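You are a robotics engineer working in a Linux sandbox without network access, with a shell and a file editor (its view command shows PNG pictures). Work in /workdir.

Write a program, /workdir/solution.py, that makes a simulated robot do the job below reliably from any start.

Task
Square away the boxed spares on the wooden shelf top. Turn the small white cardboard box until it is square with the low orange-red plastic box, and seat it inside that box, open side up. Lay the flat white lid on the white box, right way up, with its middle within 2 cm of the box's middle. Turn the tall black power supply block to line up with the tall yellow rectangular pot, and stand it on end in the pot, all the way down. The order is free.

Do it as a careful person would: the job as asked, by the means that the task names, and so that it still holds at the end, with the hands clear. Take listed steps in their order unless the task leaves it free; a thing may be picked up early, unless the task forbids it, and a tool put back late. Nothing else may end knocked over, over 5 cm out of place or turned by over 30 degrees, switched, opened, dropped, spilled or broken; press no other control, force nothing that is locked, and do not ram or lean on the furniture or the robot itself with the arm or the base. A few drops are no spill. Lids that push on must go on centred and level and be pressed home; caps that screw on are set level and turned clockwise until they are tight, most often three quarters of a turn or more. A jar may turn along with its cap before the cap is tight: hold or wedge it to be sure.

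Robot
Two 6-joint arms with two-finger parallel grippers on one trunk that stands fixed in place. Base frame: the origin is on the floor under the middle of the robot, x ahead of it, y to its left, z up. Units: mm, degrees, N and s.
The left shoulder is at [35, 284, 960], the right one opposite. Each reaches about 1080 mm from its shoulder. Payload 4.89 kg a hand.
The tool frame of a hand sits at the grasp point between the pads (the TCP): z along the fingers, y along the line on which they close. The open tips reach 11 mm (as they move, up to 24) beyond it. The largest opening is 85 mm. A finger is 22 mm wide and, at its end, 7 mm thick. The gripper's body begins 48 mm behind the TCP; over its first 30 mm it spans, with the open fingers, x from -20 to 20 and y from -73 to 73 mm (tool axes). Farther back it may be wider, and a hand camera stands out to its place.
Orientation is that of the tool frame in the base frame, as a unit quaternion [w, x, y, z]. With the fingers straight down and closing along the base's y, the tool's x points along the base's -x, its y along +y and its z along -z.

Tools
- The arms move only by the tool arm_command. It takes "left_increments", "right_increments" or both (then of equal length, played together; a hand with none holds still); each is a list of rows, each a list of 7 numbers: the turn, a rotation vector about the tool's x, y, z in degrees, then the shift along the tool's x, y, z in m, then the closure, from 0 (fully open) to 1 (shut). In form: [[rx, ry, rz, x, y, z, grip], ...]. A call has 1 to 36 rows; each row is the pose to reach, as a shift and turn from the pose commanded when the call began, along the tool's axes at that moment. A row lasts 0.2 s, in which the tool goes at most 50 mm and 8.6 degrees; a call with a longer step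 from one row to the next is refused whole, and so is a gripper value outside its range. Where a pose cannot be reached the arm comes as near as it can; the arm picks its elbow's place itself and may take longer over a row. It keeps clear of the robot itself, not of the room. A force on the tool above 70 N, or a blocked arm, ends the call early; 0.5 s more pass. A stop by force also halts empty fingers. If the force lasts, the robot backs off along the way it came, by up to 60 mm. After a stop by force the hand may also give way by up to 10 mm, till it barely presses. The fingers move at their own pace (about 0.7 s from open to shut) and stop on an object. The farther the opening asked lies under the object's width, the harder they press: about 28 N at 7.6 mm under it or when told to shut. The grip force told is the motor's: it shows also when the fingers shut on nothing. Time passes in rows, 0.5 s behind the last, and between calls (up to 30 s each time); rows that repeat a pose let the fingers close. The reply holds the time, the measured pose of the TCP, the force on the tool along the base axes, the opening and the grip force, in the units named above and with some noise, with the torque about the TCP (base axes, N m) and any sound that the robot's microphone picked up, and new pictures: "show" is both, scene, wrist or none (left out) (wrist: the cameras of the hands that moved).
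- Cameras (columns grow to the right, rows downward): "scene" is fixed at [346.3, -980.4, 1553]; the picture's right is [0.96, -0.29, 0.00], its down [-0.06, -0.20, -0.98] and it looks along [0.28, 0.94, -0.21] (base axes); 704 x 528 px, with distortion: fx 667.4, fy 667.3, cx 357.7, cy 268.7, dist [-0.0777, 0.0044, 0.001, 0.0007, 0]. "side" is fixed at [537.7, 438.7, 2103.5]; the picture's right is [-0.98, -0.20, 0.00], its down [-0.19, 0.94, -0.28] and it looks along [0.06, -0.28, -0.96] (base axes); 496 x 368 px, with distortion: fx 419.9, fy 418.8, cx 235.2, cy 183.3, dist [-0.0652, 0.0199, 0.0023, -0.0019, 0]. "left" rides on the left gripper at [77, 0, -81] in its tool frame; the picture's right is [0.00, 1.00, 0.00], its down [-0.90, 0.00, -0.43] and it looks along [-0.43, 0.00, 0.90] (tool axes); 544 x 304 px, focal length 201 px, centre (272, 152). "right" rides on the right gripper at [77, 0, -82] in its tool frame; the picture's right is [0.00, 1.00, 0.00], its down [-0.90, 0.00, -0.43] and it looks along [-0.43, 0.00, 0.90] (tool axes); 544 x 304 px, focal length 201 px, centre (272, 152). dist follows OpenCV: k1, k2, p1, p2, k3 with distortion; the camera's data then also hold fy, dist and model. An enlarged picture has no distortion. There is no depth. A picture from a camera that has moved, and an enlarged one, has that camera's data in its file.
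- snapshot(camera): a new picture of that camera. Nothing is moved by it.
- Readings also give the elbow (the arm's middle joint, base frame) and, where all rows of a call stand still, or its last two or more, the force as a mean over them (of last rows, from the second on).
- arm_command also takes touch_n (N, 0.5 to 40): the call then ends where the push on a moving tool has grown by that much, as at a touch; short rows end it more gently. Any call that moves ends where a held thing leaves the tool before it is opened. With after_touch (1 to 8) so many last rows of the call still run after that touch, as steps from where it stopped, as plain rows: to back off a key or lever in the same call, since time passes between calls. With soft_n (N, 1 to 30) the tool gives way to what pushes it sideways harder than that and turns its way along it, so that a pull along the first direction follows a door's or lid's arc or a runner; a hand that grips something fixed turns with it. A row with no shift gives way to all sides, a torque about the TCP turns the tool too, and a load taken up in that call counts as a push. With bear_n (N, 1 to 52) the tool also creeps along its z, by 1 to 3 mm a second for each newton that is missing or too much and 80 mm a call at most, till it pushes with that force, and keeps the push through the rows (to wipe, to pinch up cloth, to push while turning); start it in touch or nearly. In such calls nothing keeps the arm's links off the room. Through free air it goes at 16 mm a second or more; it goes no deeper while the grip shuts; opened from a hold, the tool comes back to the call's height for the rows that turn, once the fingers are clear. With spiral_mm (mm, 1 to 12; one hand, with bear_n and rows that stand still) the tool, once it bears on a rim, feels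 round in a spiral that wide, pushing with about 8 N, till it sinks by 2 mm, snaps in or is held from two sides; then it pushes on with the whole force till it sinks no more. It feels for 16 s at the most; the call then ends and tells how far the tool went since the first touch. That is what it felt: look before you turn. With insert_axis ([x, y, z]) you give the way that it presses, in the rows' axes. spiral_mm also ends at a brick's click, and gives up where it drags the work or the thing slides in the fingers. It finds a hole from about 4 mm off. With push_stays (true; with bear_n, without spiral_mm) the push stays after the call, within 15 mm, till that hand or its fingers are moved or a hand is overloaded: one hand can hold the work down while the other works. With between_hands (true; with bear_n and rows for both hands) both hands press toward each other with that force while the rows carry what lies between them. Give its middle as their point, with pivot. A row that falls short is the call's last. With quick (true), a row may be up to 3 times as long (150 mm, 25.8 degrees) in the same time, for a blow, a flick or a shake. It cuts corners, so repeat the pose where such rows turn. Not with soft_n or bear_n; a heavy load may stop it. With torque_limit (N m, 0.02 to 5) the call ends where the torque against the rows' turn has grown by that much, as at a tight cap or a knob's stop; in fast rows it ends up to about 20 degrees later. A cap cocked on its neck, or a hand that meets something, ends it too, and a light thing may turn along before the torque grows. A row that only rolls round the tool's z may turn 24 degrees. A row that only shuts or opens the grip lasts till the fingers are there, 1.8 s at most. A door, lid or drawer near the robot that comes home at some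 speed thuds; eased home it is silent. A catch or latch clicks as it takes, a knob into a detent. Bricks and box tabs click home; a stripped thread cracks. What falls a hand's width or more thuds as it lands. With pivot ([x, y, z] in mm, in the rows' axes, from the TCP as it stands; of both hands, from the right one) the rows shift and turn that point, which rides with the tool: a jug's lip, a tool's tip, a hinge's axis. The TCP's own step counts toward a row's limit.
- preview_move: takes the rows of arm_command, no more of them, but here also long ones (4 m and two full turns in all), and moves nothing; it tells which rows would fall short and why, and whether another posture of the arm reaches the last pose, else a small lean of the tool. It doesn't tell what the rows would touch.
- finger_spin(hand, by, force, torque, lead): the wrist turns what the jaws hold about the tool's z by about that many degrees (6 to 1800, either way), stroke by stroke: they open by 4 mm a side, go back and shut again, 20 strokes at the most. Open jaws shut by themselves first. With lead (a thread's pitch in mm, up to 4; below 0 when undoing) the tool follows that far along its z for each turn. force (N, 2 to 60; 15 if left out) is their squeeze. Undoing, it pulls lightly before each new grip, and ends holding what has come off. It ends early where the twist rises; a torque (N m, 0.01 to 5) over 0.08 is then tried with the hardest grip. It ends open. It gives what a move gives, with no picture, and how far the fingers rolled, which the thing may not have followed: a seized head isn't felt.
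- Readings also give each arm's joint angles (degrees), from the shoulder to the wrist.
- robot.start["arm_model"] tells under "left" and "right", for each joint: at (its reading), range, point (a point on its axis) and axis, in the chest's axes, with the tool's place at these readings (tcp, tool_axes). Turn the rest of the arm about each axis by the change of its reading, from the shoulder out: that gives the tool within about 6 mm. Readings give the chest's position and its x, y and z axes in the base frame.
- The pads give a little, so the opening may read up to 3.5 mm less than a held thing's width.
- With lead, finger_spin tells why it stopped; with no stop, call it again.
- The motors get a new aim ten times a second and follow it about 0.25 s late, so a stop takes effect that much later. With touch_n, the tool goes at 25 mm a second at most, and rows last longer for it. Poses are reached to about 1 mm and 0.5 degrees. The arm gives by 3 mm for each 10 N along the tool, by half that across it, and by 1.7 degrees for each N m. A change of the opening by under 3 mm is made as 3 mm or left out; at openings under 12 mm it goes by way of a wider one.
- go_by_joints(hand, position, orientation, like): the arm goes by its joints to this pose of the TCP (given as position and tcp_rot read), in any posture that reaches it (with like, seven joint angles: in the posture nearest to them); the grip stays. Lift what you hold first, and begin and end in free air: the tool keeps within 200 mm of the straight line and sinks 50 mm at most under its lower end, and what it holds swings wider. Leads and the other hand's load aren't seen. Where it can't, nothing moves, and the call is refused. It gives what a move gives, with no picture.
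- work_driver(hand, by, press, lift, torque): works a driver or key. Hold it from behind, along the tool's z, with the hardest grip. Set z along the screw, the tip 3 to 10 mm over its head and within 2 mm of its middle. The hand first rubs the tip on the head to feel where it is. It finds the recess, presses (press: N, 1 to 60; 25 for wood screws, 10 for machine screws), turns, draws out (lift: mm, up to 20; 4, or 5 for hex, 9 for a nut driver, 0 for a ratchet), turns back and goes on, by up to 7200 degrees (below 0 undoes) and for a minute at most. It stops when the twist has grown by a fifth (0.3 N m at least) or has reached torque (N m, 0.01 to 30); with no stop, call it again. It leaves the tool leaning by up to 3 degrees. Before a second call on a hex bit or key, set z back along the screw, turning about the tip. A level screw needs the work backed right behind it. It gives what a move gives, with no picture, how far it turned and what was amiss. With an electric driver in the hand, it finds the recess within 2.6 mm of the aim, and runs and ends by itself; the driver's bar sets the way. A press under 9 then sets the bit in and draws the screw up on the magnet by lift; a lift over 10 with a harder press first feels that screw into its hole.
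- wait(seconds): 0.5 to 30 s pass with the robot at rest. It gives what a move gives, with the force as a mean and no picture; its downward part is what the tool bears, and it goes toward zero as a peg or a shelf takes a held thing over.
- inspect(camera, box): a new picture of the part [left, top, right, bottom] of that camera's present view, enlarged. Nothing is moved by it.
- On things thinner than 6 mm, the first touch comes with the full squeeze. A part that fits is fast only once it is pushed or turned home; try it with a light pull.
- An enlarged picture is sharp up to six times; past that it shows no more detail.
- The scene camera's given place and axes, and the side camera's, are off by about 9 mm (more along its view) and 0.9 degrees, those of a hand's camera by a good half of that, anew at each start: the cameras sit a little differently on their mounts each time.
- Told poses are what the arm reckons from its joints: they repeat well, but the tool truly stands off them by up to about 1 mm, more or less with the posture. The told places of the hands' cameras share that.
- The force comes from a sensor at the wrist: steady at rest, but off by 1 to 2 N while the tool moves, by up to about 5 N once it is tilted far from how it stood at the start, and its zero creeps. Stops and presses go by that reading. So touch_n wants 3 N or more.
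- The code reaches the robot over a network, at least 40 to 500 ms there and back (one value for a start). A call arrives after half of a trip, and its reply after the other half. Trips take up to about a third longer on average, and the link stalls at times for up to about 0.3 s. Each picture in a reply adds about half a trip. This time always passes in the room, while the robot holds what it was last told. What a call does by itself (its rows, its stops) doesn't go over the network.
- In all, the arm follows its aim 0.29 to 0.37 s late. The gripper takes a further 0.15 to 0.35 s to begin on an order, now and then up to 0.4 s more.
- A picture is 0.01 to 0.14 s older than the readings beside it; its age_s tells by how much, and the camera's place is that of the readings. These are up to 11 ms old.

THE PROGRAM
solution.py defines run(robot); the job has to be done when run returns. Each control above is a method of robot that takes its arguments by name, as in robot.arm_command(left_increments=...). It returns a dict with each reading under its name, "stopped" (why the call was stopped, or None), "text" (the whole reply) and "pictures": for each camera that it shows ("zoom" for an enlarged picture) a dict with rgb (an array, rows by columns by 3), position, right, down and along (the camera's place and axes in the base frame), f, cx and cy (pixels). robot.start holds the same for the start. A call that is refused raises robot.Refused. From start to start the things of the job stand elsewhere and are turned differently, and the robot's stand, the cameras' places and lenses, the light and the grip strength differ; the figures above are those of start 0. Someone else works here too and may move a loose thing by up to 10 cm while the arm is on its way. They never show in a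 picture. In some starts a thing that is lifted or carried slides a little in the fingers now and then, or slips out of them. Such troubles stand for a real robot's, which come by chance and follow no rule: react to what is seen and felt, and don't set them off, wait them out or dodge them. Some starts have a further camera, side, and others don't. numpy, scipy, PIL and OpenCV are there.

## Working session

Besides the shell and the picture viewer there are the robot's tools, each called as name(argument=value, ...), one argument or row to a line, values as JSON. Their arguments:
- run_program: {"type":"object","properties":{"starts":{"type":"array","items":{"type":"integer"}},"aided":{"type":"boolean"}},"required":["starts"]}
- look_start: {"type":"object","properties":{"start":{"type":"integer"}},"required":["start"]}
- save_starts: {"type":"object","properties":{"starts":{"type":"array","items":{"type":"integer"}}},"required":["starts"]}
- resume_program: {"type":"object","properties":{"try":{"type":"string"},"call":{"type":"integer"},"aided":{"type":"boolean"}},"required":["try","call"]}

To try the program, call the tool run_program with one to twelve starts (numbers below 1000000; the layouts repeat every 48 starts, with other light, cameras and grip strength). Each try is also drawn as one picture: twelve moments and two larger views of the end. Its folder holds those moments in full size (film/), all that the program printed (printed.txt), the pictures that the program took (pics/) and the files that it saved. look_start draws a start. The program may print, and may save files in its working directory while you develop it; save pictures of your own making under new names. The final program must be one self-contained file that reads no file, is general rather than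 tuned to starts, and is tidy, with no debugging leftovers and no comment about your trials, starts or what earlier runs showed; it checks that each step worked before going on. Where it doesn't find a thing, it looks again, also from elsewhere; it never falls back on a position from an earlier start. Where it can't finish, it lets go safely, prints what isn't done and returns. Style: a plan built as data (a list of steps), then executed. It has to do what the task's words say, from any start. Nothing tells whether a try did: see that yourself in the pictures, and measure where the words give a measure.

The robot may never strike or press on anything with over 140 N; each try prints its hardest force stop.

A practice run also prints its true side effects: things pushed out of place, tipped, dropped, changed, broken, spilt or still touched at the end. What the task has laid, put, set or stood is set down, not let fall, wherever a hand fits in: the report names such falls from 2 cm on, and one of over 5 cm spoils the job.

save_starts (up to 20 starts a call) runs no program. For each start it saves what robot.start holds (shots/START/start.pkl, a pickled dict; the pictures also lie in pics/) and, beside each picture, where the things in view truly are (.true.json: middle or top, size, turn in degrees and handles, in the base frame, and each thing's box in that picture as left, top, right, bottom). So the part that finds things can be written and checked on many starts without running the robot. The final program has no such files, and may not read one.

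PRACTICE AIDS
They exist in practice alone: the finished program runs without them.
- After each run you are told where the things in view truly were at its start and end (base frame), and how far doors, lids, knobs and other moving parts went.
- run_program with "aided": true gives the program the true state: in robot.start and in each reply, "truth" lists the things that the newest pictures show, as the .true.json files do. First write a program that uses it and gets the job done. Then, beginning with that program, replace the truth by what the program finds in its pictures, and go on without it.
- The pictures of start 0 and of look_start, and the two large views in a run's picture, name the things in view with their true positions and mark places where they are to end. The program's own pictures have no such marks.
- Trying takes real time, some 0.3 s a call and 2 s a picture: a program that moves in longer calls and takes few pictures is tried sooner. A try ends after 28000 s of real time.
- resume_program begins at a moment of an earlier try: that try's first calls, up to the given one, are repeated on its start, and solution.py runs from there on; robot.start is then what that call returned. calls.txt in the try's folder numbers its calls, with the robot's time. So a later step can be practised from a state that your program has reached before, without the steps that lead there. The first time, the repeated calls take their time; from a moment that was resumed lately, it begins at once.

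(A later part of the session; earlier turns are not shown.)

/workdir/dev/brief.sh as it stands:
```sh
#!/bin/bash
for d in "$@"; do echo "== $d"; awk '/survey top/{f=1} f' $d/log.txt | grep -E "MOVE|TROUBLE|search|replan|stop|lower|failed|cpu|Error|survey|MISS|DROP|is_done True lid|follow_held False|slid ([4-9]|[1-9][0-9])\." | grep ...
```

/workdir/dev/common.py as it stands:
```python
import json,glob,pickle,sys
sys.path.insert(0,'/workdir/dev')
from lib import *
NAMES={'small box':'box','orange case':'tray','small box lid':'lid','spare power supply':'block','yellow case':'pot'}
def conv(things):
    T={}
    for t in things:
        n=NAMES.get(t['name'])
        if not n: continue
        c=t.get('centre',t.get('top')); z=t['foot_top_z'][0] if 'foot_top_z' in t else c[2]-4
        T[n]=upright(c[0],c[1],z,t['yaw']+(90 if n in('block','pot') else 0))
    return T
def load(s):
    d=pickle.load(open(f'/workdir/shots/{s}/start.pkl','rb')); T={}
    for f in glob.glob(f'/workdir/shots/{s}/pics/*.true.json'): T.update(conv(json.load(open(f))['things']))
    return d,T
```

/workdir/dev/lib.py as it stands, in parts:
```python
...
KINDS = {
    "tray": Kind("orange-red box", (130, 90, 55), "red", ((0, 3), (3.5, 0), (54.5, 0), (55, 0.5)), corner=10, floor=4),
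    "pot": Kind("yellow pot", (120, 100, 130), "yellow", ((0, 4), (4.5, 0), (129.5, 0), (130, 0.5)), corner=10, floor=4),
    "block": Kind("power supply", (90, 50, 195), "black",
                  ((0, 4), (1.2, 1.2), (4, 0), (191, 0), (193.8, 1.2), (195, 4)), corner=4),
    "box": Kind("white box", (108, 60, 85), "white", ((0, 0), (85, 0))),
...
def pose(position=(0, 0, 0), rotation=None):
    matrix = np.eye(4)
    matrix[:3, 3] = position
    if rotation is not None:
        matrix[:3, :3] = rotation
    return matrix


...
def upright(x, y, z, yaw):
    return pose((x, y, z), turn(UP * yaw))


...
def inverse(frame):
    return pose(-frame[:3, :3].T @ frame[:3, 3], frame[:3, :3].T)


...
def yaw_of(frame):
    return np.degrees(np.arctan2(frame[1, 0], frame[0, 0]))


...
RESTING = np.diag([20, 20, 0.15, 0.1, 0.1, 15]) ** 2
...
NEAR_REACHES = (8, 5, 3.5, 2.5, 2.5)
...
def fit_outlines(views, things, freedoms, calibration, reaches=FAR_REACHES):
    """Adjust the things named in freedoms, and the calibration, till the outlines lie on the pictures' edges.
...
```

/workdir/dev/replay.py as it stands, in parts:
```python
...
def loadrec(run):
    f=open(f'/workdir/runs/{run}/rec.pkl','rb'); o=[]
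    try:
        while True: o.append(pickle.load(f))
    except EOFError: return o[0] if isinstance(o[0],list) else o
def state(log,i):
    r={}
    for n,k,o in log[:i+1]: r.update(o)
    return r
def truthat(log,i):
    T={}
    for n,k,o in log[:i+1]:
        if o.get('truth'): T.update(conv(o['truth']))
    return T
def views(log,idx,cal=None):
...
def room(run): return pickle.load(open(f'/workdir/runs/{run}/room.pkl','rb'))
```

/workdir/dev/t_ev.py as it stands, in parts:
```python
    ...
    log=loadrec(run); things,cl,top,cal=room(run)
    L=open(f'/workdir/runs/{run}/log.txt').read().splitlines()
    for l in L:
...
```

```bash
cd /workdir && for s in 0 3 7 14; do W=210 dev/brief.sh runs/021_start$s; done
```

```text
== runs/021_start0
#50 survey top 1100.0 t=81.5
MOVE box tray l t-20 b0 z79 l0 h79 e30 c1.5 allow 0
#108 lower [-0.1  0.6 -0. ]
MOVE lid box l t15 b4 z24 l0 h36 e33 c2.5 allow 0
DROP at [52. 65. 35.] -> [ 44. 113. -77.] tilt 180 yaw 3
#140 carry TROUBLE dropped
#148 check MISS {'lid'} lrsd lid s0.07/122.0 d1.8(36.6 -28.4 -0.6) box s0.92/129.0 d1.2(1.2 0.8 1.7) ev0.26
#154 check MISS {'lid'} lrsd lid s0.10/134.0 d2.3(37.1 -30.1 -0.6) ev0.26
#158 search lid 0.76 (0.7 1.0 -0.6)
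MOVE lid box l t-15 b4 z24 l0 h36 e33 c6.8 allow 0
MOVE lid box l t15 b4 z24 l0 h36 e32 c6.8 allow 0
MOVE lid box l t15 b4 z24 l0 h36 e33 c6.9 allow 0
DROP at [-39. -97.  37.] -> [-37. -95. -77.] tilt 180 yaw 18
#216 carry TROUBLE dropped
MOVE lid box l t10 b40 z23 l0 h36 e33 c8.1 allow 0
#249 follow_held True lrsd lid s0.49/170.0 d0.8(0.6 -0.0 -0.7) box s0.91/145.0 d0.7(0.8 -0.1 2.8) -> (0.8 0.4 -6.2) slid 6.0 3.9
#249 carry TROUBLE the white lid has slid too far in the fingers
#250 replan l t10 b41 z28 l0 h22 e36 c8.1
#269 lower [ 0.1 -0.5 -4.8]
MOVE lid box l t15 b4 z24 l0 h36 e33 c2.0 allow 0
#288 check MISS {'lid'} lrs lid s0.48/132.0 d0.9(1.3 -0.9 -0.9) ev0.74
#288 approach TROUBLE the white lid is not seen where it was
MOVE lid box l t-10 b4 z23 l0 h36 e28 c2.2 allow 0
#349 lower [-0.1  0.5  4.9]
#356 is_done True lid true [0.1 1.4 8. ] y0 t180 seen [ 1.1 -0.4  4.9] t1.0
#364 is_done True lid true [0.1 1.4 8. ] y0 t180 seen [ 1.2 -0.4  4.8] t1.1
cpu 45 pics 234 rss 307
== runs/021_start3
#47 survey top 1099.7 t=82.0
MOVE box tray l t15 b0 z78 l0 h79 e33 c3.8 allow 0
#96 lower [ 0.  -0.4 -0.2]
MOVE lid box l t15 b4 z24 l0 h36 e38 c2.3 allow 0
DROP at [-56.  18.  36.] -> [-77.   4. -33.] tilt 69 yaw -3
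#127 carry TROUBLE dropped
#135 check MISS {'lid'} lrsd lid s0.20/73.0 d2.8(29.4 -7.0 -44.0) box s0.84/186.0 d0.7(0.2 -0.8 1.3) ev1.00
#140 check MISS {'lid'} lrd lid s0.15/87.0 d1.7(30.7 -0.0 -44.0) ev1.00
#144 search lid 0.75 (0.2 -0.9 2.2)
MOVE lid box l t15 b4 z24 l0 h36 e38 c3.2 allow 0
DROP at [42. -8. 58.] -> [41. -8. 12.] tilt 0 yaw 17
#171 carry TROUBLE dropped
#179 check MISS {'lid', 'box'} lrsd lid s0.00/62.0 d13.1(-2.2 -0.7 -89.1) box s0.49/184.0 d0.7(-0.1 -1.3 1.3) ev1.00
#185 check MISS {'lid', 'box'} lrsd lid s0.00/64.0 d11.2(-3.3 -0.7 -89.1) box s0.45/163.0 d0.7(0.1 -1.1 1.3) ev1.00
#189 search lid 0.92 (0.0 -0.4 1.6)
#193 search box 0.86 (0.7 -1.3 1.4)
MOVE lid box l t10 b4 z23 l0 h36 e27 c1.4 allow 0
#209 check MISS {'lid'} lrsd lid s0.83/180.0 d0.9(0.0 -0.4 1.3) ev0.66
#209 approach TROUBLE the white lid is not seen where it was
MOVE lid box l t25 b2 z24 l0 h36 e55 c1.5 allow 0
#258 lower [-0.4 -0.4  3. ]
#265 is_done True lid true [0. 0. 0.] y-1 t0 seen [-0.  -0.1 -0. ] t0.2
#273 is_done True lid true [0. 0. 0.] y-1 t0 seen [-0.  -0.1 -0.1] t0.3
cpu 30 pics 176 rss 304
== runs/021_start7
#47 survey top 1099.4 t=83.4
MOVE box tray l t25 b0 z79 l0 h79 e39 c1.5 allow 0
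#102 lower [-0.2  0.8 -0.3]
MOVE lid box l t20 b4 z24 l0 h36 e33 c2.4 allow 0
DROP at [-45.  30.  37.] -> [-41.  74. -76.] tilt 0 yaw 0
#131 carry TROUBLE dropped
#138 check MISS {'lid'} lrd lid s0.11/80.0 d3.7(-23.0 -39.0 -0.7) box s0.93/148.0 d0.7(-0.3 0.2 0.7) ev1.00
#143 check MISS {'lid'} lrd lid s0.09/92.0 d2.3(-24.9 -37.7 -0.7) ev1.00
#146 search lid 0.93 (-0.2 1.4 -0.7)
MOVE lid box l t45 b50 z24 l0 h36 e70 c12.0 allow 0
#155 check MISS {'lid'} lrd lid s0.83/137.0 d0.7(-0.5 1.0 -0.6) ev0.63
#155 approach TROUBLE the white lid is not seen where it was
#162 check MISS {'lid'} lrd lid s0.82/137.0 d0.7(-0.4 0.9 -0.6) box s0.90/112.0 d0.7(-0.0 -0.0 0.6) ev0.62
#167 check MISS {'lid'} lrd lid s0.92/149.0 d0.7(-0.2 1.2 -0.7) ev0.70
#170 search lid 0.93 (0.2 1.2 -0.7)
#173 check MISS {'lid'} lrd lid s0.92/149.0 d0.7(-0.1 1.1 -0.7) ev0.70
#178 search lid 0.96 (-0.2 1.0 -0.7)
#181 check MISS {'lid'} lrd lid s0.94/160.0 d0.7(-0.3 0.8 -0.6) ev0.67
#186 search lid 0.49 (0.6 4.1 15.4)
#189 check MISS {'lid'} lrd lid s0.50/162.0 d1.3(1.5 2.6 15.3) ev0.57
#194 search lid 0.49 (0.9 4.1 14.9)
MOVE lid box l t30 b44 z24 l0 h36 e32 c13.4 allow 0
DROP at [ 44. -79. -57.] -> [ 47. -78. -76.] tilt 0 yaw -1
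#216 carry TROUBLE dropped
MOVE lid box l t30 b44 z24 l0 h36 e50 c10.3 allow 0
#243 replan l t35 b45 z22 l0 h36 e68 c10.3
#251 lower [ 0.2 -0.2  5.5]
#257 is_done True lid true [0. 0. 0.] y0 t0 seen [-0.2  0.1  0.1] t1.1
#263 is_done True lid true [0. 0. 0.] y0 t0 seen [-0.2  0.1  0.1] t1.0
cpu 38 pics 161 rss 293
== runs/021_start14
#47 survey top 1099.6 t=83.7
MOVE box tray l t20 b0 z79 l0 h79 e37 c1.5 allow 0
#71 follow_held True lrssd box s0.91/257.0 d0.7(-0.2 1.7 0.5) tray s0.94/274.0 d0.6(-0.1 1.1 0.9) -> (-0.2 1.7 0.5) slid 4.5 1.2
#77 follow_held True lrssd box s0.94/327.0 d0.7(-0.5 1.3 0.3) tray s0.90/166.0 d0.7(-0.1 1.1 0.8) -> (-0.5 1.3 0.3) slid 6.9 1.1
#77 replan l t18 b0 z90 l0 h79 e29 c1.5
#94 lower [ 0.4  0.  -0.5]
MOVE lid box l t15 b4 z24 l0 h36 e33 c2.4 allow 0
DROP at [-54.  15.  37.] -> [-76.  -2. -33.] tilt 67 yaw 0
#127 carry TROUBLE dropped
#135 check MISS {'lid'} lrsd lid s0.30/56.0 d1.7(21.7 -15.9 -44.5) box s0.85/198.0 d0.7(0.8 1.0 1.1) ev1.00
#140 check MISS {'lid'} lrd lid s0.22/81.0 d1.9(27.2 -9.2 -44.6) ev1.00
#144 search lid 0.81 (0.1 0.3 1.1)
MOVE lid box l t15 b4 z24 l0 h36 e33 c3.5 allow 0
DROP at [-77.  -0. -10.] -> [-79.  -1. -35.] tilt 64 yaw -1
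#170 carry TROUBLE dropped
#178 check MISS {'lid'} lrsd lid s0.24/109.0 d10.2(-4.7 -2.1 -42.5) box s0.88/218.0 d0.7(-0.2 0.4 1.2) ev0.65
#183 check MISS {'lid'} lrd lid s0.16/116.0 d20.0(-4.2 -3.6 -42.6) ev0.60
#187 search lid 0.69 (-0.9 0.6 1.9)
MOVE lid box l t15 b4 z24 l0 h36 e33 c4.3 allow 0
#203 check MISS {'lid'} lrsd lid s0.85/169.0 d0.9(-0.5 1.5 1.5) ev0.69
#203 approach TROUBLE the white lid is not seen where it was
MOVE lid box l t-15 b4 z24 l0 h36 e29 c4.3 allow 0
#223 check MISS {'lid'} lrsd lid s0.80/176.0 d0.9(-0.6 1.5 1.4) ev0.66
#223 approach TROUBLE the white lid is not seen where it was
MOVE lid box l t30 b0 z24 l0 h36 e35 c4.9 allow 0
#243 check MISS {'lid'} lrsd lid s0.81/155.0 d1.1(-0.2 1.3 1.3) ev0.65
#243 approach TROUBLE the white lid is not seen where it was
MOVE lid box l t45 b6 z24 l0 h36 e40 c6.4 allow 0
#282 follow_held True lrsd lid s0.86/178.0 d0.7(-0.2 1.7 1.0) box s0.91/106.0 d0.6(-0.1 0.8 1.3) -> (-0.2 1.7 1.0) slid 5.6 0.3
#282 replan l t45 b6 z29 l0 h36 e69 c6.4
#293 lower [-0.2  0.6 -0.4]
#304 is_done True lid true [0. 0. 0.] y1 t0 seen [-0.7 -0.  -0.1] t0.5
#312 is_done True lid true [0. 0. 0.] y1 t0 seen [-0.7 -0.1 -0.2] t0.5
cpu 39 pics 199 rss 298
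```

```bash
cd /workdir && for s in 12 32 30; do W=210 dev/brief.sh runs/021_start$s | head -32; done
```

```text
== runs/021_start12
#32 survey top 1100.1 t=69.2
MOVE box tray r t5 b0 z77 l0 h79 e73 c1.3 allow 0
#90 lower [ 0.9 -0.3 -0.4]
MOVE lid box r t0 b0 z21 l0 h36 e56 c1.9 allow 0
#113 check MISS {'lid'} lrs lid s0.01/147.0 d2.4(98.6 -6.9 0.8) ev0.78
#113 approach TROUBLE the white lid is not seen where it was
#123 check MISS {'lid'} llrsdd lid s0.02/208.0 d2.8(96.8 -7.9 0.8) box s0.93/129.0 d0.7(0.6 -0.5 1.9) ev0.87
#129 check MISS {'lid'} lrsd lid s0.01/256.0 d8.7(99.1 -7.3 0.9) ev0.91
#133 search lid 0.95 (0.8 0.3 0.9)
MOVE lid box r t0 b0 z21 l0 h36 e73 c1.5 allow 0
DROP at [  5. -34.  35.] -> [  6. -88. -77.] tilt 180 yaw 5
#159 carry TROUBLE dropped
#167 check MISS {'lid'} lrsd lid s0.10/52.0 d2.2(-10.2 -53.9 1.1) box s0.93/156.0 d0.7(0.4 -0.3 1.9) ev1.00
#172 check MISS {'lid'} lrd lid s0.16/73.0 d20.0(-13.5 -57.1 1.0) ev1.00
#176 search lid 0.02 (-14.2 -53.0 1.0)
#179 check MISS {'lid'} lrd lid s0.19/71.0 d20.0(-14.8 -56.6 1.0) ev1.00
#185 search lid 0.09 (-10.9 -49.7 1.0)
#187 check MISS {'lid'} lr lid s0.14/50.0 d3.3(-9.3 -54.9 1.0) ev1.00
#193 search lid 0.08 (-10.9 -49.6 1.0)
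#196 check MISS {'lid'} lrd lid s0.24/66.0 d7.4(-16.1 -56.2 1.0) ev1.00
#202 search lid 0.11 (-10.7 -49.4 1.0)
#205 check MISS {'lid'} lrd lid s0.19/74.0 d20.0(-12.2 -57.0 1.0) ev1.00
#211 search lid 0.89 (-0.7 2.5 0.9)
#214 check MISS {'lid'} lrd lid s0.84/192.0 d0.7(0.3 -0.1 0.6) ev0.57
#220 search lid 0.10 (-16.7 -67.3 1.0)
#221 check MISS {'lid'} l lid s0.00/21.0 d28.3(-16.7 -67.3 1.0) ev1.00
#227 search lid 0.89 (-0.4 2.7 0.9)
#230 check MISS {'lid'} lrd lid s0.57/192.0 d0.8(1.0 3.4 0.6) ev0.63
     #232 stop stopped in row 15 (left hand): the arm was blocked (arm near the other arm)
#232 aim failed
#236 search lid 0.87 (-0.7 2.9 0.9)
== runs/021_start32
#32 survey top 1100.5 t=57.0
MOVE box tray r t0 b0 z76 l0 h79 e76 c0.8 allow 0
#85 lower [ 0.7 -0.4 -0.8]
MOVE lid box r t0 b0 z21 l0 h36 e54 c2.3 allow 0
DROP at [ 48. -77.  56.] -> [ 48. -77. -76.] tilt 0 yaw 1
#119 carry TROUBLE dropped
#127 check MISS {'lid'} lrsd lid s0.91/193.0 d0.7(0.1 -0.4 0.1) box s0.93/139.0 d0.7(0.9 -0.4 0.9) ev0.69
#133 check MISS {'lid'} lrsd lid s0.95/200.0 d0.7(-0.0 -0.1 0.0) ev0.70
#137 search lid 0.54 (2.4 2.5 12.9)
#141 check MISS {'lid'} lrsd lid s0.42/214.0 d1.3(2.0 1.2 15.8) ev0.68
#147 search lid 0.52 (-0.2 5.9 20.5)
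#151 check MISS {'lid'} lrsd lid s0.45/216.0 d1.9(3.0 5.1 21.8) ev0.74
#157 search lid 0.00 none
#159 aim failed
#163 search lid 0.34 (-16.0 16.4 44.6)
#167 check MISS {'lid'} lrsd lid s0.36/232.0 d5.7(-10.3 12.3 37.4) ev0.37
#173 search lid 0.00 none
#179 search lid 0.00 none
#185 search lid 0.44 (-33.9 15.8 0.0)
#189 check MISS {'lid'} lrsd lid s0.40/229.0 d2.6(-33.4 15.7 0.1) ev0.36
#195 search lid 0.44 (-34.7 16.3 0.0)
#199 check MISS {'lid'} lrsd lid s0.40/229.0 d2.1(-33.3 15.7 0.1) ev0.37
#199 find_again TROUBLE cannot find the white lid
#199 is_done TROUBLE cannot find the white lid
#204 check MISS {'lid'} lrrsd lid s0.95/238.0 d0.7(0.1 -0.3 0.1) box s0.95/172.0 d0.7(0.9 -0.2 0.8) ev0.66
#210 check MISS {'lid'} lrsd lid s0.95/213.0 d0.7(0.0 -0.1 0.1) ev0.66
#214 search lid 0.42 (-36.9 17.4 0.0)
#218 check MISS {'lid'} lrsd lid s0.40/229.0 d2.4(-35.1 16.5 0.1) ev0.39
#224 search lid 0.43 (-35.2 16.5 0.1)
#228 check MISS {'lid'} lrsd lid s0.39/222.0 d2.0(-32.0 15.0 0.1) ev0.38
#234 search lid 0.35 (-23.7 17.9 47.1)
== runs/021_start30
#50 survey top 1099.8 t=84.7
MOVE box None swivel left c2.0 allow 0
MOVE box None swivel left c2.0 allow 0
MOVE box None swivel left c2.0 allow 0
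MOVE box None swivel left c2.0 allow 0
MOVE box None swivel left c2.0 allow 0
MOVE box None swivel left c2.0 allow 0
MOVE box None swivel left c2.0 allow 0
MOVE box None swivel left c2.0 allow 0
MOVE box None swivel left c2.0 allow 0
MOVE box None swivel left c2.0 allow 0
MOVE box None swivel left c2.0 allow 0
MOVE box None swivel left c2.0 allow 0
MOVE box None swivel left c2.0 allow 0
MOVE box None swivel left c2.0 allow 0
MOVE box None swivel left c2.0 allow 0
MOVE box None swivel left c2.0 allow 0
MOVE box None swivel left c2.0 allow 0
MOVE box None swivel left c2.0 allow 0
cpu 629 pics 246 rss 301
```

```bash
cd /workdir/dev && cat surv.py | head -40; cat > t.py <<'E'
from replay import *
from PIL import Image
ims=[]
for run,idx in (('021_start0',[*range(151,155),*range(285,289),*range(353,357)]),('021_start32',range(130,134))):
    log=loadrec(run)
    for i in idx:
        n,k,o=log[i]
        if n in('inspect','snapshot'):
            p=o['pictures']['zoom' if n=='inspect' else k['camera']]['rgb']
            ims.append(cv2.resize(p,(400,int(400*p.shape[0]/p.shape[1])))[:300])
    del log
W=np.zeros((300*((len(ims)+3)//4),1600,3),np.uint8)
for j,p in enumerate(ims): W[j//4*300:j//4*300+len(p),j%4*400:j%4*400+400]=p
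Image.fromarray(W).save('t.png')
E
python t.py
```

```text
from common import *
import os,re
def surveys():
    out={}
    for f in sorted(glob.glob('/workdir/runs/*/survey.pkl')):
        if '/004_' in f: continue
        out[int(re.search(r'start(\d+)',f).group(1))]=f
    return out
def loadsurvey(s): return pickle.load(open(surveys()[s],'rb'))
def tile(ims,n,out,scale=1):
    h=max(i.shape[0] for i in ims);w=max(i.shape[1] for i in ims)
    ims=[np.pad(i,((0,h-i.shape[0]),(0,w-i.shape[1]),(0,0))) for i in ims]
    while len(ims)%n: ims.append(ims[0]*0)
    M=np.vstack([np.hstack(ims[i:i+n]) for i in range(0,len(ims),n)])
    if scale!=1: M=cv2.resize(M,None,fx=scale,fy=scale,interpolation=cv2.INTER_AREA)
    cv2.imwrite(out,M[...,::-1])
def mkviews(d,key='views'):
    arms={h:Arm(d['start'],h) for h in HANDS}
    return [View(v['camera'],v['picture'],np.vstack([whole_arm(arms[h],v['joints'][h])[0] for h in HANDS])) for v in d[key]]
def truth(s,d):
    T=dict(d['T'])
    return T
def draw(v,things,names=None,reach=4,k=1):
    im=cv2.resize(np.clip(v.rgb,0,255).astype(np.uint8),None,fx=k,fy=k,interpolation=cv2.INTER_CUBIC)
    for n in names or things:
        p,px,nr=outline(v,n,things)
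        if not len(p): continue
        sc=v.focal[0]/((place(things[n],p)-v.frame[:3,3])@v.frame[:3,2])
        o,q=find_edges(v,KINDS[n].colour,px,nr,np.maximum(reach*sc,2))
        for a,b,c in zip(px,px+o[:,None]*nr,q):
            cv2.circle(im,tuple(np.round((a+.5)*k-.5).astype(int)),1,(0,255,0),-1)
            if c>0.1: cv2.circle(im,tuple(np.round((b+.5)*k-.5).astype(int)),1,(255,0,255),-1)
    return im
def err(A,B): return (*(A[:2,3]-B[:2,3]).round(1),round(wrap(yaw_of(A)-yaw_of(B),180),1))
def fe(e): return '(%.1f %.1f %.1f)'%e
def hmap(H,things):
    im=cv2.applyColorMap(np.clip(H/400*255,0,255).astype(np.uint8),cv2.COLORMAP_JET)[...,::-1]*(H>0)[...,None]
    im=cv2.resize(im.astype(np.uint8),None,fx=4,fy=4,interpolation=cv2.INTER_NEAREST)
    for n,t in things.items():
        a,b,c=KINDS[n].size; P=(place(t,[(a/2,b/2,0),(-a/2,b/2,0),(-a/2,-b/2,0),(a/2,-b/2,0)])[:,:2]-GRID_ORIGIN)/CELL*4+1.5
```

View /workdir/dev/t.png

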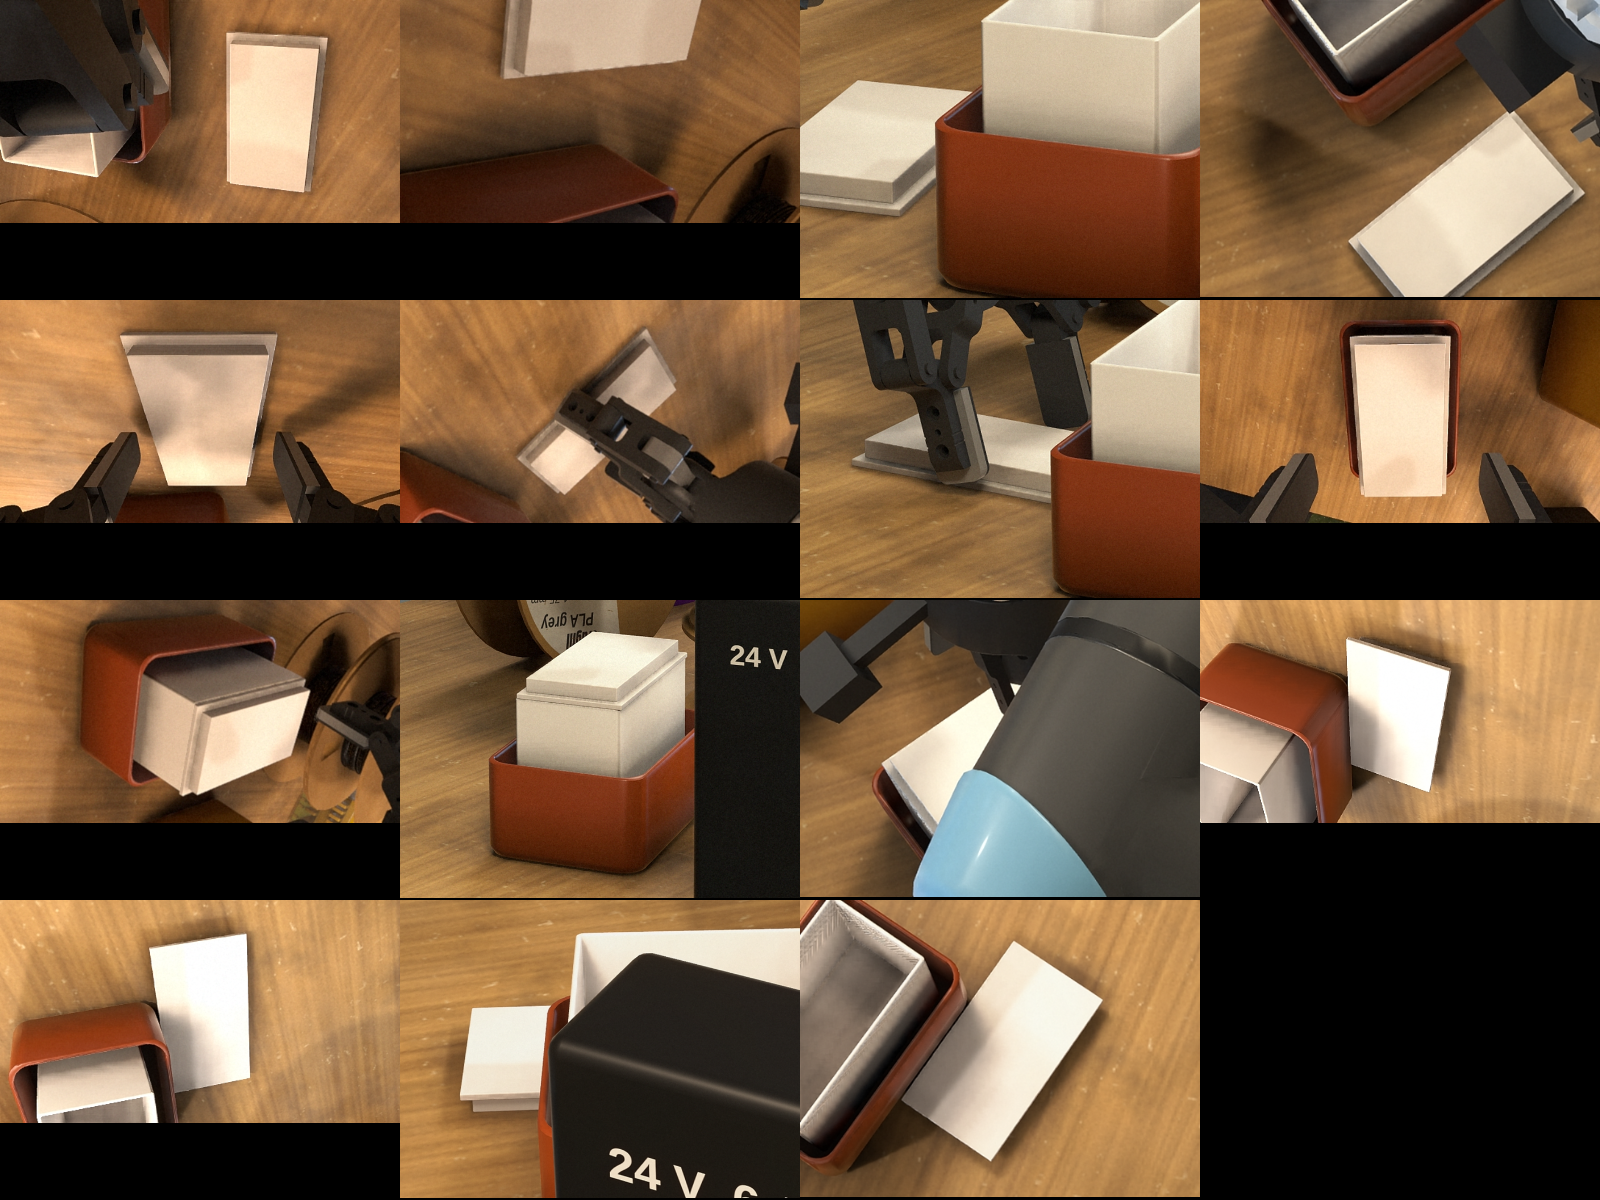

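```bash
cd /workdir/dev && cat common.py; cat > t_flip.py <<'E'
import sys,re
from replay import *
import lib
UPR=KINDS['lid']
def kind(inset,fl=2.5): return replace(UPR,levels=((0,0),(fl,0),(11,inset/0.707)))
for run in sys.argv[1:]:
    log=loadrec(run); things,cl,top,cal=room(run)
    L=open(f'/workdir/runs/{run}/log.txt').read().splitlines(); n=0
    for l in L:
        m=re.match(r'#(\d+) check (?:ok|MISS \{.*\}) (\w+) lid',l)
        if not m: continue
        i=int(m.group(1)); T=truthat(log,i)
        raw=[t for n_,k,o in log[:i+1] for t in o.get('truth') or [] if NAMES.get(t['name'])=='lid'][-1]
        tilt=raw.get('tilt',0)
        if 5<tilt<175: continue
        n+=1
        if n>14: break
        v=views(log,range(i-len(m.group(2))+1,i+1),cal)
        c=np.array(raw['centre']); T['lid']=upright(c[0],c[1],top if c[2]<1110 else c[2]-5.5,yaw_of(T['lid']))
        out=[]
        for k in (UPR,kind(3),kind(4)):
            lib.KINDS['lid']=k
            f=fit_outlines(v,T,{'lid':RESTING if c[2]<1110 else np.diag([5,5,.5,.3,.3,5])**2},cal,NEAR_REACHES)
            out.append('%.2f (%.1f %.1f)'%(f.support['lid'],*(f.things['lid']-T['lid'])[:2,3]))
        print(run,i,m.group(2),'tilt',tilt,'z',c[2],f.in_view['lid'],*out)
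    del log
E
python t_flip.py 021_start0 021_start12 021_start32 021_start7 021_start3
```

```text
import json,glob,pickle,sys
sys.path.insert(0,'/workdir/dev')
from lib import *
NAMES={'small box':'box','orange case':'tray','small box lid':'lid','spare power supply':'block','yellow case':'pot'}
def conv(things):
    T={}
    for t in things:
        n=NAMES.get(t['name'])
        if not n: continue
        c=t.get('centre',t.get('top')); z=t['foot_top_z'][0] if 'foot_top_z' in t else c[2]-4
        T[n]=upright(c[0],c[1],z,t['yaw']+(90 if n in('block','pot') else 0))
    return T
def load(s):
    d=pickle.load(open(f'/workdir/shots/{s}/start.pkl','rb')); T={}
    for f in glob.glob(f'/workdir/shots/{s}/pics/*.true.json'): T.update(conv(json.load(open(f))['things']))
    return d,T
021_start0 120 lrsdd tilt 0 z 1105.0 194.0 0.92 (1.5 1.1) 0.92 (2.4 2.1) 0.90 (2.5 2.2)
021_start0 126 lrs tilt 0 z 1105.0 196.0 0.91 (1.2 1.3) 0.81 (3.8 4.7) 0.78 (4.1 4.9)
021_start0 130 lrs tilt 0 z 1105.0 162.0 0.84 (0.8 1.2) 0.69 (4.8 0.2) 0.69 (4.4 5.9)
021_start0 148 lrsd tilt 180 z 1105.0 143.0 0.72 (0.4 -0.4) 0.91 (1.6 1.1) 0.91 (1.6 1.4)
021_start0 154 lrsd tilt 180 z 1105.0 180.0 0.76 (-1.1 0.6) 0.95 (1.6 1.1) 0.95 (1.8 1.3)
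021_start0 162 lrsd tilt 180 z 1105.0 237.0 0.85 (0.5 1.3) 0.96 (1.6 1.1) 0.96 (1.7 1.3)
021_start0 169 lrsd tilt 180 z 1105.0 203.0 0.81 (1.7 1.8) 0.95 (1.9 1.5) 0.94 (1.6 1.3)
021_start0 179 lrsdd tilt 180 z 1105.0 202.0 0.83 (2.1 1.8) 0.95 (2.1 1.6) 0.95 (1.8 1.4)
021_start0 186 lrsd tilt 180 z 1105.0 206.0 0.78 (1.0 1.7) 0.95 (1.7 1.2) 0.94 (1.6 1.4)
021_start0 196 lrsdd tilt 180 z 1105.0 207.0 0.77 (1.0 1.7) 0.95 (1.7 1.3) 0.94 (1.7 1.5)
021_start0 202 lrs tilt 180 z 1105.0 179.0 0.73 (1.8 1.4) 0.94 (1.7 1.4) 0.94 (1.4 1.4)
021_start0 206 lrs tilt 180 z 1105.0 155.0 0.64 (0.9 1.6) 0.94 (1.6 0.8) 0.93 (1.3 1.3)
021_start0 224 lrsd tilt 180 z 1105.0 167.0 0.73 (2.8 1.6) 0.94 (1.9 1.1) 0.94 (1.9 0.9)
021_start0 230 lrs tilt 180 z 1105.0 169.0 0.66 (3.1 1.8) 0.84 (1.9 1.4) 0.94 (1.9 1.1)
021_start12 102 llrsd tilt 0 z 1105.0 196.0 0.87 (0.8 -0.4) 0.84 (0.8 2.5) 0.82 (1.0 2.7)
021_start12 109 lrsd tilt 0 z 1105.0 217.0 0.89 (1.0 0.4) 0.74 (2.4 0.2) 0.72 (4.3 0.5)
021_start12 113 lrs tilt 0 z 1105.0 81.0 0.77 (1.8 0.4) 0.66 (3.9 -1.8) 0.57 (4.3 -2.7)
021_start12 123 llrsdd tilt 0 z 1105.0 116.0 0.85 (1.7 0.2) 0.71 (2.4 -1.6) 0.73 (1.1 0.5)
021_start12 129 lrsd tilt 0 z 1105.0 138.0 0.91 (1.9 0.4) 0.60 (5.3 1.2) 0.66 (6.4 -0.1)
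021_start12 137 lrsd tilt 0 z 1105.0 249.0 0.94 (1.6 0.4) 0.78 (2.9 1.3) 0.75 (3.6 0.9)
021_start12 144 lrsd tilt 0 z 1105.0 190.0 0.92 (1.3 0.8) 0.81 (2.6 3.1) 0.73 (2.1 3.6)
021_start12 149 lrsd tilt 0 z 1105.0 156.0 0.90 (1.2 0.6) 0.79 (1.7 0.7) 0.77 (1.7 1.2)
021_start12 167 lrsd tilt 180 z 1105.0 104.0 0.75 (-0.1 0.7) 0.87 (1.3 0.7) 0.85 (1.5 0.3)
021_start12 172 lrd tilt 180 z 1105.0 112.0 0.73 (1.5 2.6) 0.83 (1.9 -0.2) 0.84 (1.9 -0.2)
021_start12 179 lrd tilt 180 z 1105.0 109.0 0.65 (2.2 2.5) 0.80 (2.0 -0.2) 0.80 (2.0 -0.2)
021_start12 187 lr tilt 180 z 1105.0 113.0 0.85 (0.9 0.9) 0.84 (2.0 0.5) 0.84 (2.1 0.2)
021_start12 196 lrd tilt 180 z 1105.0 162.0 0.67 (2.8 -1.3) 0.88 (2.3 -0.3) 0.87 (2.1 -0.1)
021_start12 205 lrd tilt 180 z 1105.0 127.0 0.78 (1.4 3.0) 0.84 (2.0 -0.0) 0.84 (2.0 -0.1)
021_start32 98 lrssdd tilt 0 z 1105.0 96.0 0.89 (0.9 -1.0) 0.78 (1.2 0.3) 0.75 (1.2 0.3)
021_start32 105 lrsd tilt 0 z 1105.0 211.0 0.92 (0.3 -0.8) 0.73 (3.1 0.2) 0.72 (3.5 -0.1)
021_start32 109 lrs tilt 0 z 1105.0 174.0 0.87 (0.3 -0.7) 0.69 (3.9 0.6) 0.67 (4.2 0.3)
021_start32 127 lrsd tilt 0 z 1105.0 178.0 0.91 (0.1 -0.3) 0.62 (1.1 -1.8) 0.71 (-0.3 -1.3)
021_start32 133 lrsd tilt 0 z 1105.0 201.0 0.95 (0.2 -0.2) 0.82 (-0.3 -0.4) 0.73 (0.8 -1.3)
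021_start32 141 lrsd tilt 0 z 1105.0 201.0 0.95 (0.1 -0.1) 0.81 (-0.5 -0.4) 0.68 (0.6 -1.2)
021_start32 151 lrsd tilt 0 z 1105.0 177.0 0.95 (-0.2 -0.7) 0.84 (0.4 -1.0) 0.66 (0.1 -1.4)
021_start32 167 lrsd tilt 0 z 1105.0 174.0 0.94 (-0.1 -0.1) 0.83 (-0.5 -0.8) 0.71 (2.0 -2.1)
021_start32 189 lrsd tilt 0 z 1105.0 188.0 0.95 (0.3 -0.2) 0.84 (-0.6 -0.8) 0.69 (-0.3 -1.2)
021_start32 199 lrsd tilt 0 z 1105.0 162.0 0.95 (-0.1 -0.2) 0.67 (1.7 -2.6) 0.72 (2.7 -3.1)
021_start32 204 lrrsd tilt 0 z 1105.0 180.0 0.96 (-0.1 -0.2) 0.69 (1.7 -2.7) 0.71 (2.8 -3.1)
021_start32 210 lrsd tilt 0 z 1105.0 210.0 0.95 (-0.2 0.0) 0.76 (-0.5 -1.4) 0.67 (2.1 -2.1)
021_start32 218 lrsd tilt 0 z 1105.0 203.0 0.95 (-0.2 0.0) 0.76 (-0.5 -1.3) 0.68 (2.3 -2.2)
021_start32 228 lrsd tilt 0 z 1105.0 168.0 0.94 (-0.3 -0.3) 0.64 (0.3 -1.4) 0.60 (0.3 -2.0)
021_start7 113 lrrdd tilt 0 z 1105.0 77.0 0.87 (-1.2 1.0) 0.87 (-1.8 3.2) 0.85 (-1.5 3.2)
021_start7 118 ld tilt 0 z 1105.0 105.0 0.91 (-1.2 0.6) 0.64 (2.0 4.0) 0.63 (2.3 4.0)
021_start7 121 ld tilt 0 z 1105.0 85.0 0.89 (-1.2 0.7) 0.43 (0.6 -2.0) 0.44 (4.2 -2.4)
021_start7 138 lrd tilt 0 z 1105.0 120.0 0.92 (-0.2 1.3) 0.70 (2.7 1.7) 0.79 (3.5 0.9)
021_start7 143 lrd tilt 0 z 1105.0 139.0 0.91 (-0.4 1.4) 0.76 (3.6 1.2) 0.67 (4.3 1.9)
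021_start7 149 lrd tilt 0 z 1105.0 150.0 0.92 (-0.3 1.3) 0.77 (3.4 1.3) 0.71 (4.2 1.8)
021_start7 155 lrd tilt 0 z 1105.0 154.0 0.86 (-0.7 1.1) 0.80 (0.5 2.3) 0.78 (0.8 2.7)
021_start7 162 lrd tilt 0 z 1105.0 158.0 0.94 (-0.8 1.2) 0.73 (0.2 2.2) 0.72 (0.2 2.2)
021_start7 167 lrd tilt 0 z 1105.0 151.0 0.92 (-0.3 1.3) 0.71 (2.9 1.5) 0.60 (4.3 1.8)
021_start7 173 lrd tilt 0 z 1105.0 151.0 0.92 (-0.4 1.3) 0.74 (2.9 1.4) 0.62 (4.1 1.7)
021_start7 181 lrd tilt 0 z 1105.0 179.0 0.95 (-0.4 1.1) 0.66 (2.8 0.6) 0.55 (3.4 -0.6)
021_start7 189 lrd tilt 0 z 1105.0 159.0 0.92 (-0.5 1.4) 0.78 (0.5 1.7) 0.68 (0.8 1.8)
021_start7 197 lrd tilt 0 z 1105.0 156.0 0.94 (-0.4 1.5) 0.74 (2.5 1.9) 0.70 (3.7 2.1)
021_start7 203 lrd tilt 0 z 1105.0 153.0 0.91 (-0.7 1.1) 0.66 (-2.1 0.4) 0.76 (-0.5 2.2)
021_start3 107 lrsd tilt 0 z 1105.0 65.0 0.84 (0.5 2.6) 0.85 (2.7 6.7) 0.81 (3.3 7.1)
021_start3 113 lsd tilt 0 z 1105.0 185.0 0.94 (0.8 -0.9) 0.72 (3.2 3.2) 0.70 (3.8 3.6)
021_start3 117 lsd tilt 0 z 1105.0 180.0 0.85 (0.5 -0.8) 0.65 (2.8 3.5) 0.63 (3.3 4.4)
021_start3 179 lrsd tilt 0 z 1194.0 177.0 0.89 (0.9 -0.8) 0.71 (4.3 0.4) 0.68 (4.4 0.3)
021_start3 185 lrsd tilt 0 z 1194.0 173.0 0.92 (0.9 -0.5) 0.68 (4.6 1.0) 0.69 (5.3 1.0)
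021_start3 193 lrsd tilt 0 z 1194.0 175.0 0.91 (0.9 -0.6) 0.71 (4.7 0.9) 0.72 (5.6 0.9)
021_start3 204 lrsd tilt 0 z 1194.0 167.0 0.87 (1.0 -0.7) 0.65 (4.6 0.7) 0.64 (4.7 0.9)
021_start3 209 lrsd tilt 0 z 1194.0 138.0 0.83 (0.8 -0.7) 0.64 (5.0 0.9) 0.65 (5.5 1.4)
021_start3 217 lrsd tilt 0 z 1194.0 167.0 0.87 (0.9 -0.7) 0.65 (4.3 0.8) 0.64 (4.6 0.9)
021_start3 224 lrsd tilt 0 z 1194.0 175.0 0.83 (0.9 -0.8) 0.71 (4.1 0.8) 0.66 (5.0 0.7)
021_start3 229 lrsd tilt 0 z 1194.0 124.0 0.79 (1.0 -0.9) 0.61 (5.1 0.5) 0.61 (5.3 1.1)
021_start3 265 lrsd tilt 0 z 1186.0 63.0 0.80 (1.2 -0.8) 0.84 (1.5 -0.0) 0.82 (2.3 0.2)
021_start3 273 lrsd tilt 0 z 1186.0 65.0 0.80 (1.2 -0.8) 0.84 (1.5 -0.1) 0.82 (2.9 0.2)
```

```bash
cd /workdir/dev && grep -n "stop\|DROP\|MOVE" ../runs/021_start0/log.txt | cut -c1-150; cat > t.py <<'E'
from replay import *
log=loadrec('021_start0'); things,cl,top,cal=room('021_start0')
print(log[0][2]['arm_model']['left']['range'])
for i,(n,k,o) in enumerate(log):
    if o.get('stopped') and 140<i<215:
        r=state(log,i); T=truthat(log,i)
        tool=pose(r['left_position'],Rotation.from_quat(r['left_tcp_rot'],scalar_first=True).as_matrix())
        print(i,len(k['left_increments']),r['left_force'],r['left_moment'],r['left_gripper_width'],'in tray frame',(inverse(T['tray'])@tool)[:3,3].round(1),'lid',(inverse(T['tray'])@T['lid'])[:3,3].round(1), yaw_of(T['tray']),yaw_of(T['lid']), 'before',state(log,i-1)['left_force'])
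        print(o['text'][:400])
E
python t.py
```

```text
17:MOVE box tray l t-20 b0 z79 l0 h79 e30 c1.5 allow 0
27:     #108 stop stopped in row 24 (left hand): the force on the tool changed by as much as 
33:MOVE lid box l t15 b4 z24 l0 h36 e33 c2.5 allow 0
36:DROP at [52. 65. 35.] -> [ 44. 113. -77.] tilt 180 yaw 3
43:MOVE lid box l t-15 b4 z24 l0 h36 e33 c6.8 allow 0
45:     #170 stop stopped in row 15 (left hand): the force on the tool changed by as much as 
46:#170 approach TROUBLE the left hand did not get there: stopped in row 15 (left hand): the force on the tool changed by as much as was asked; the co
49:MOVE lid box l t15 b4 z24 l0 h36 e32 c6.8 allow 0
51:     #187 stop stopped in row 15 (left hand): the force on the tool changed by as much as 
52:#187 approach TROUBLE the left hand did not get there: stopped in row 15 (left hand): the force on the tool changed by as much as was asked; the co
55:MOVE lid box l t15 b4 z24 l0 h36 e33 c6.9 allow 0
58:DROP at [-39. -97.  37.] -> [-37. -95. -77.] tilt 180 yaw 18
62:MOVE lid box l t10 b40 z23 l0 h36 e33 c8.1 allow 0
76:MOVE lid box l t15 b4 z24 l0 h36 e33 c2.0 allow 0
84:MOVE lid box l t-10 b4 z23 l0 h36 e28 c2.2 allow 0
93:     #345 stop stopped in row 12 (left hand): the force on the tool changed by as much as 
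[[-170.0, 170.0], [-95.0, 112.0], [0.0, 0.0], [2.0, 164.0], [-66.0, 273.0], [-170.0, 170.0], [-175.0, 175.0]]
170 15 [-1.2, 0.3, 0.9] [-0.05, -0.14, 0.0] 75.2 in tray frame [ 52.5 112.1  27.3] lid [ 46.7 112.3   0. ] 50.00000000000001 53.0 before [-0.7, -0.4, -0.5]
time_s: 220.3
left_position: [683.9, 266.3, 1127.3]
left_tcp_rot: [-0.052, 0.888, 0.442, 0.12]
left_force: [-1.2, 0.3, 0.9]
left_moment: [-0.05, -0.14, 0.0]
left_gripper_width: 75.2
left_grasp_force: 0.3
left_joint angles: [6.5, 15.3, 0.0, 78.1, 101.9, 102.5, -121.5]
left_elbow: [171.1, 400.1, 1369.9]
right_position: [487.9, 34.9, 1400.1]
right_tcp_rot: [0.326, 0.043, 0.919, 0.22]
right_force: [1.
187 15 [-0.2, 0.4, -0.1] [-0.04, -0.02, 0.01] 75.2 in tray frame [ 50.4 113.9  26.9] lid [ 45.5 113.9   0. ] 50.00000000000001 53.0 before [-0.3, -1.0, -0.9]
time_s: 251.7
left_position: [683.1, 265.8, 1126.9]
left_tcp_rot: [0.117, -0.441, 0.888, 0.055]
left_force: [-0.2, 0.4, -0.1]
left_moment: [-0.04, -0.02, 0.01]
left_gripper_width: 75.2
left_grasp_force: 0.1
left_joint angles: [6.6, 15.5, 0.0, 77.8, 101.2, 102.5, 58.5]
left_elbow: [172.1, 400.1, 1370.0]
right_position: [489.5, 33.5, 1401.2]
right_tcp_rot: [0.324, 0.043, 0.919, 0.22]
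right_force: [1
```

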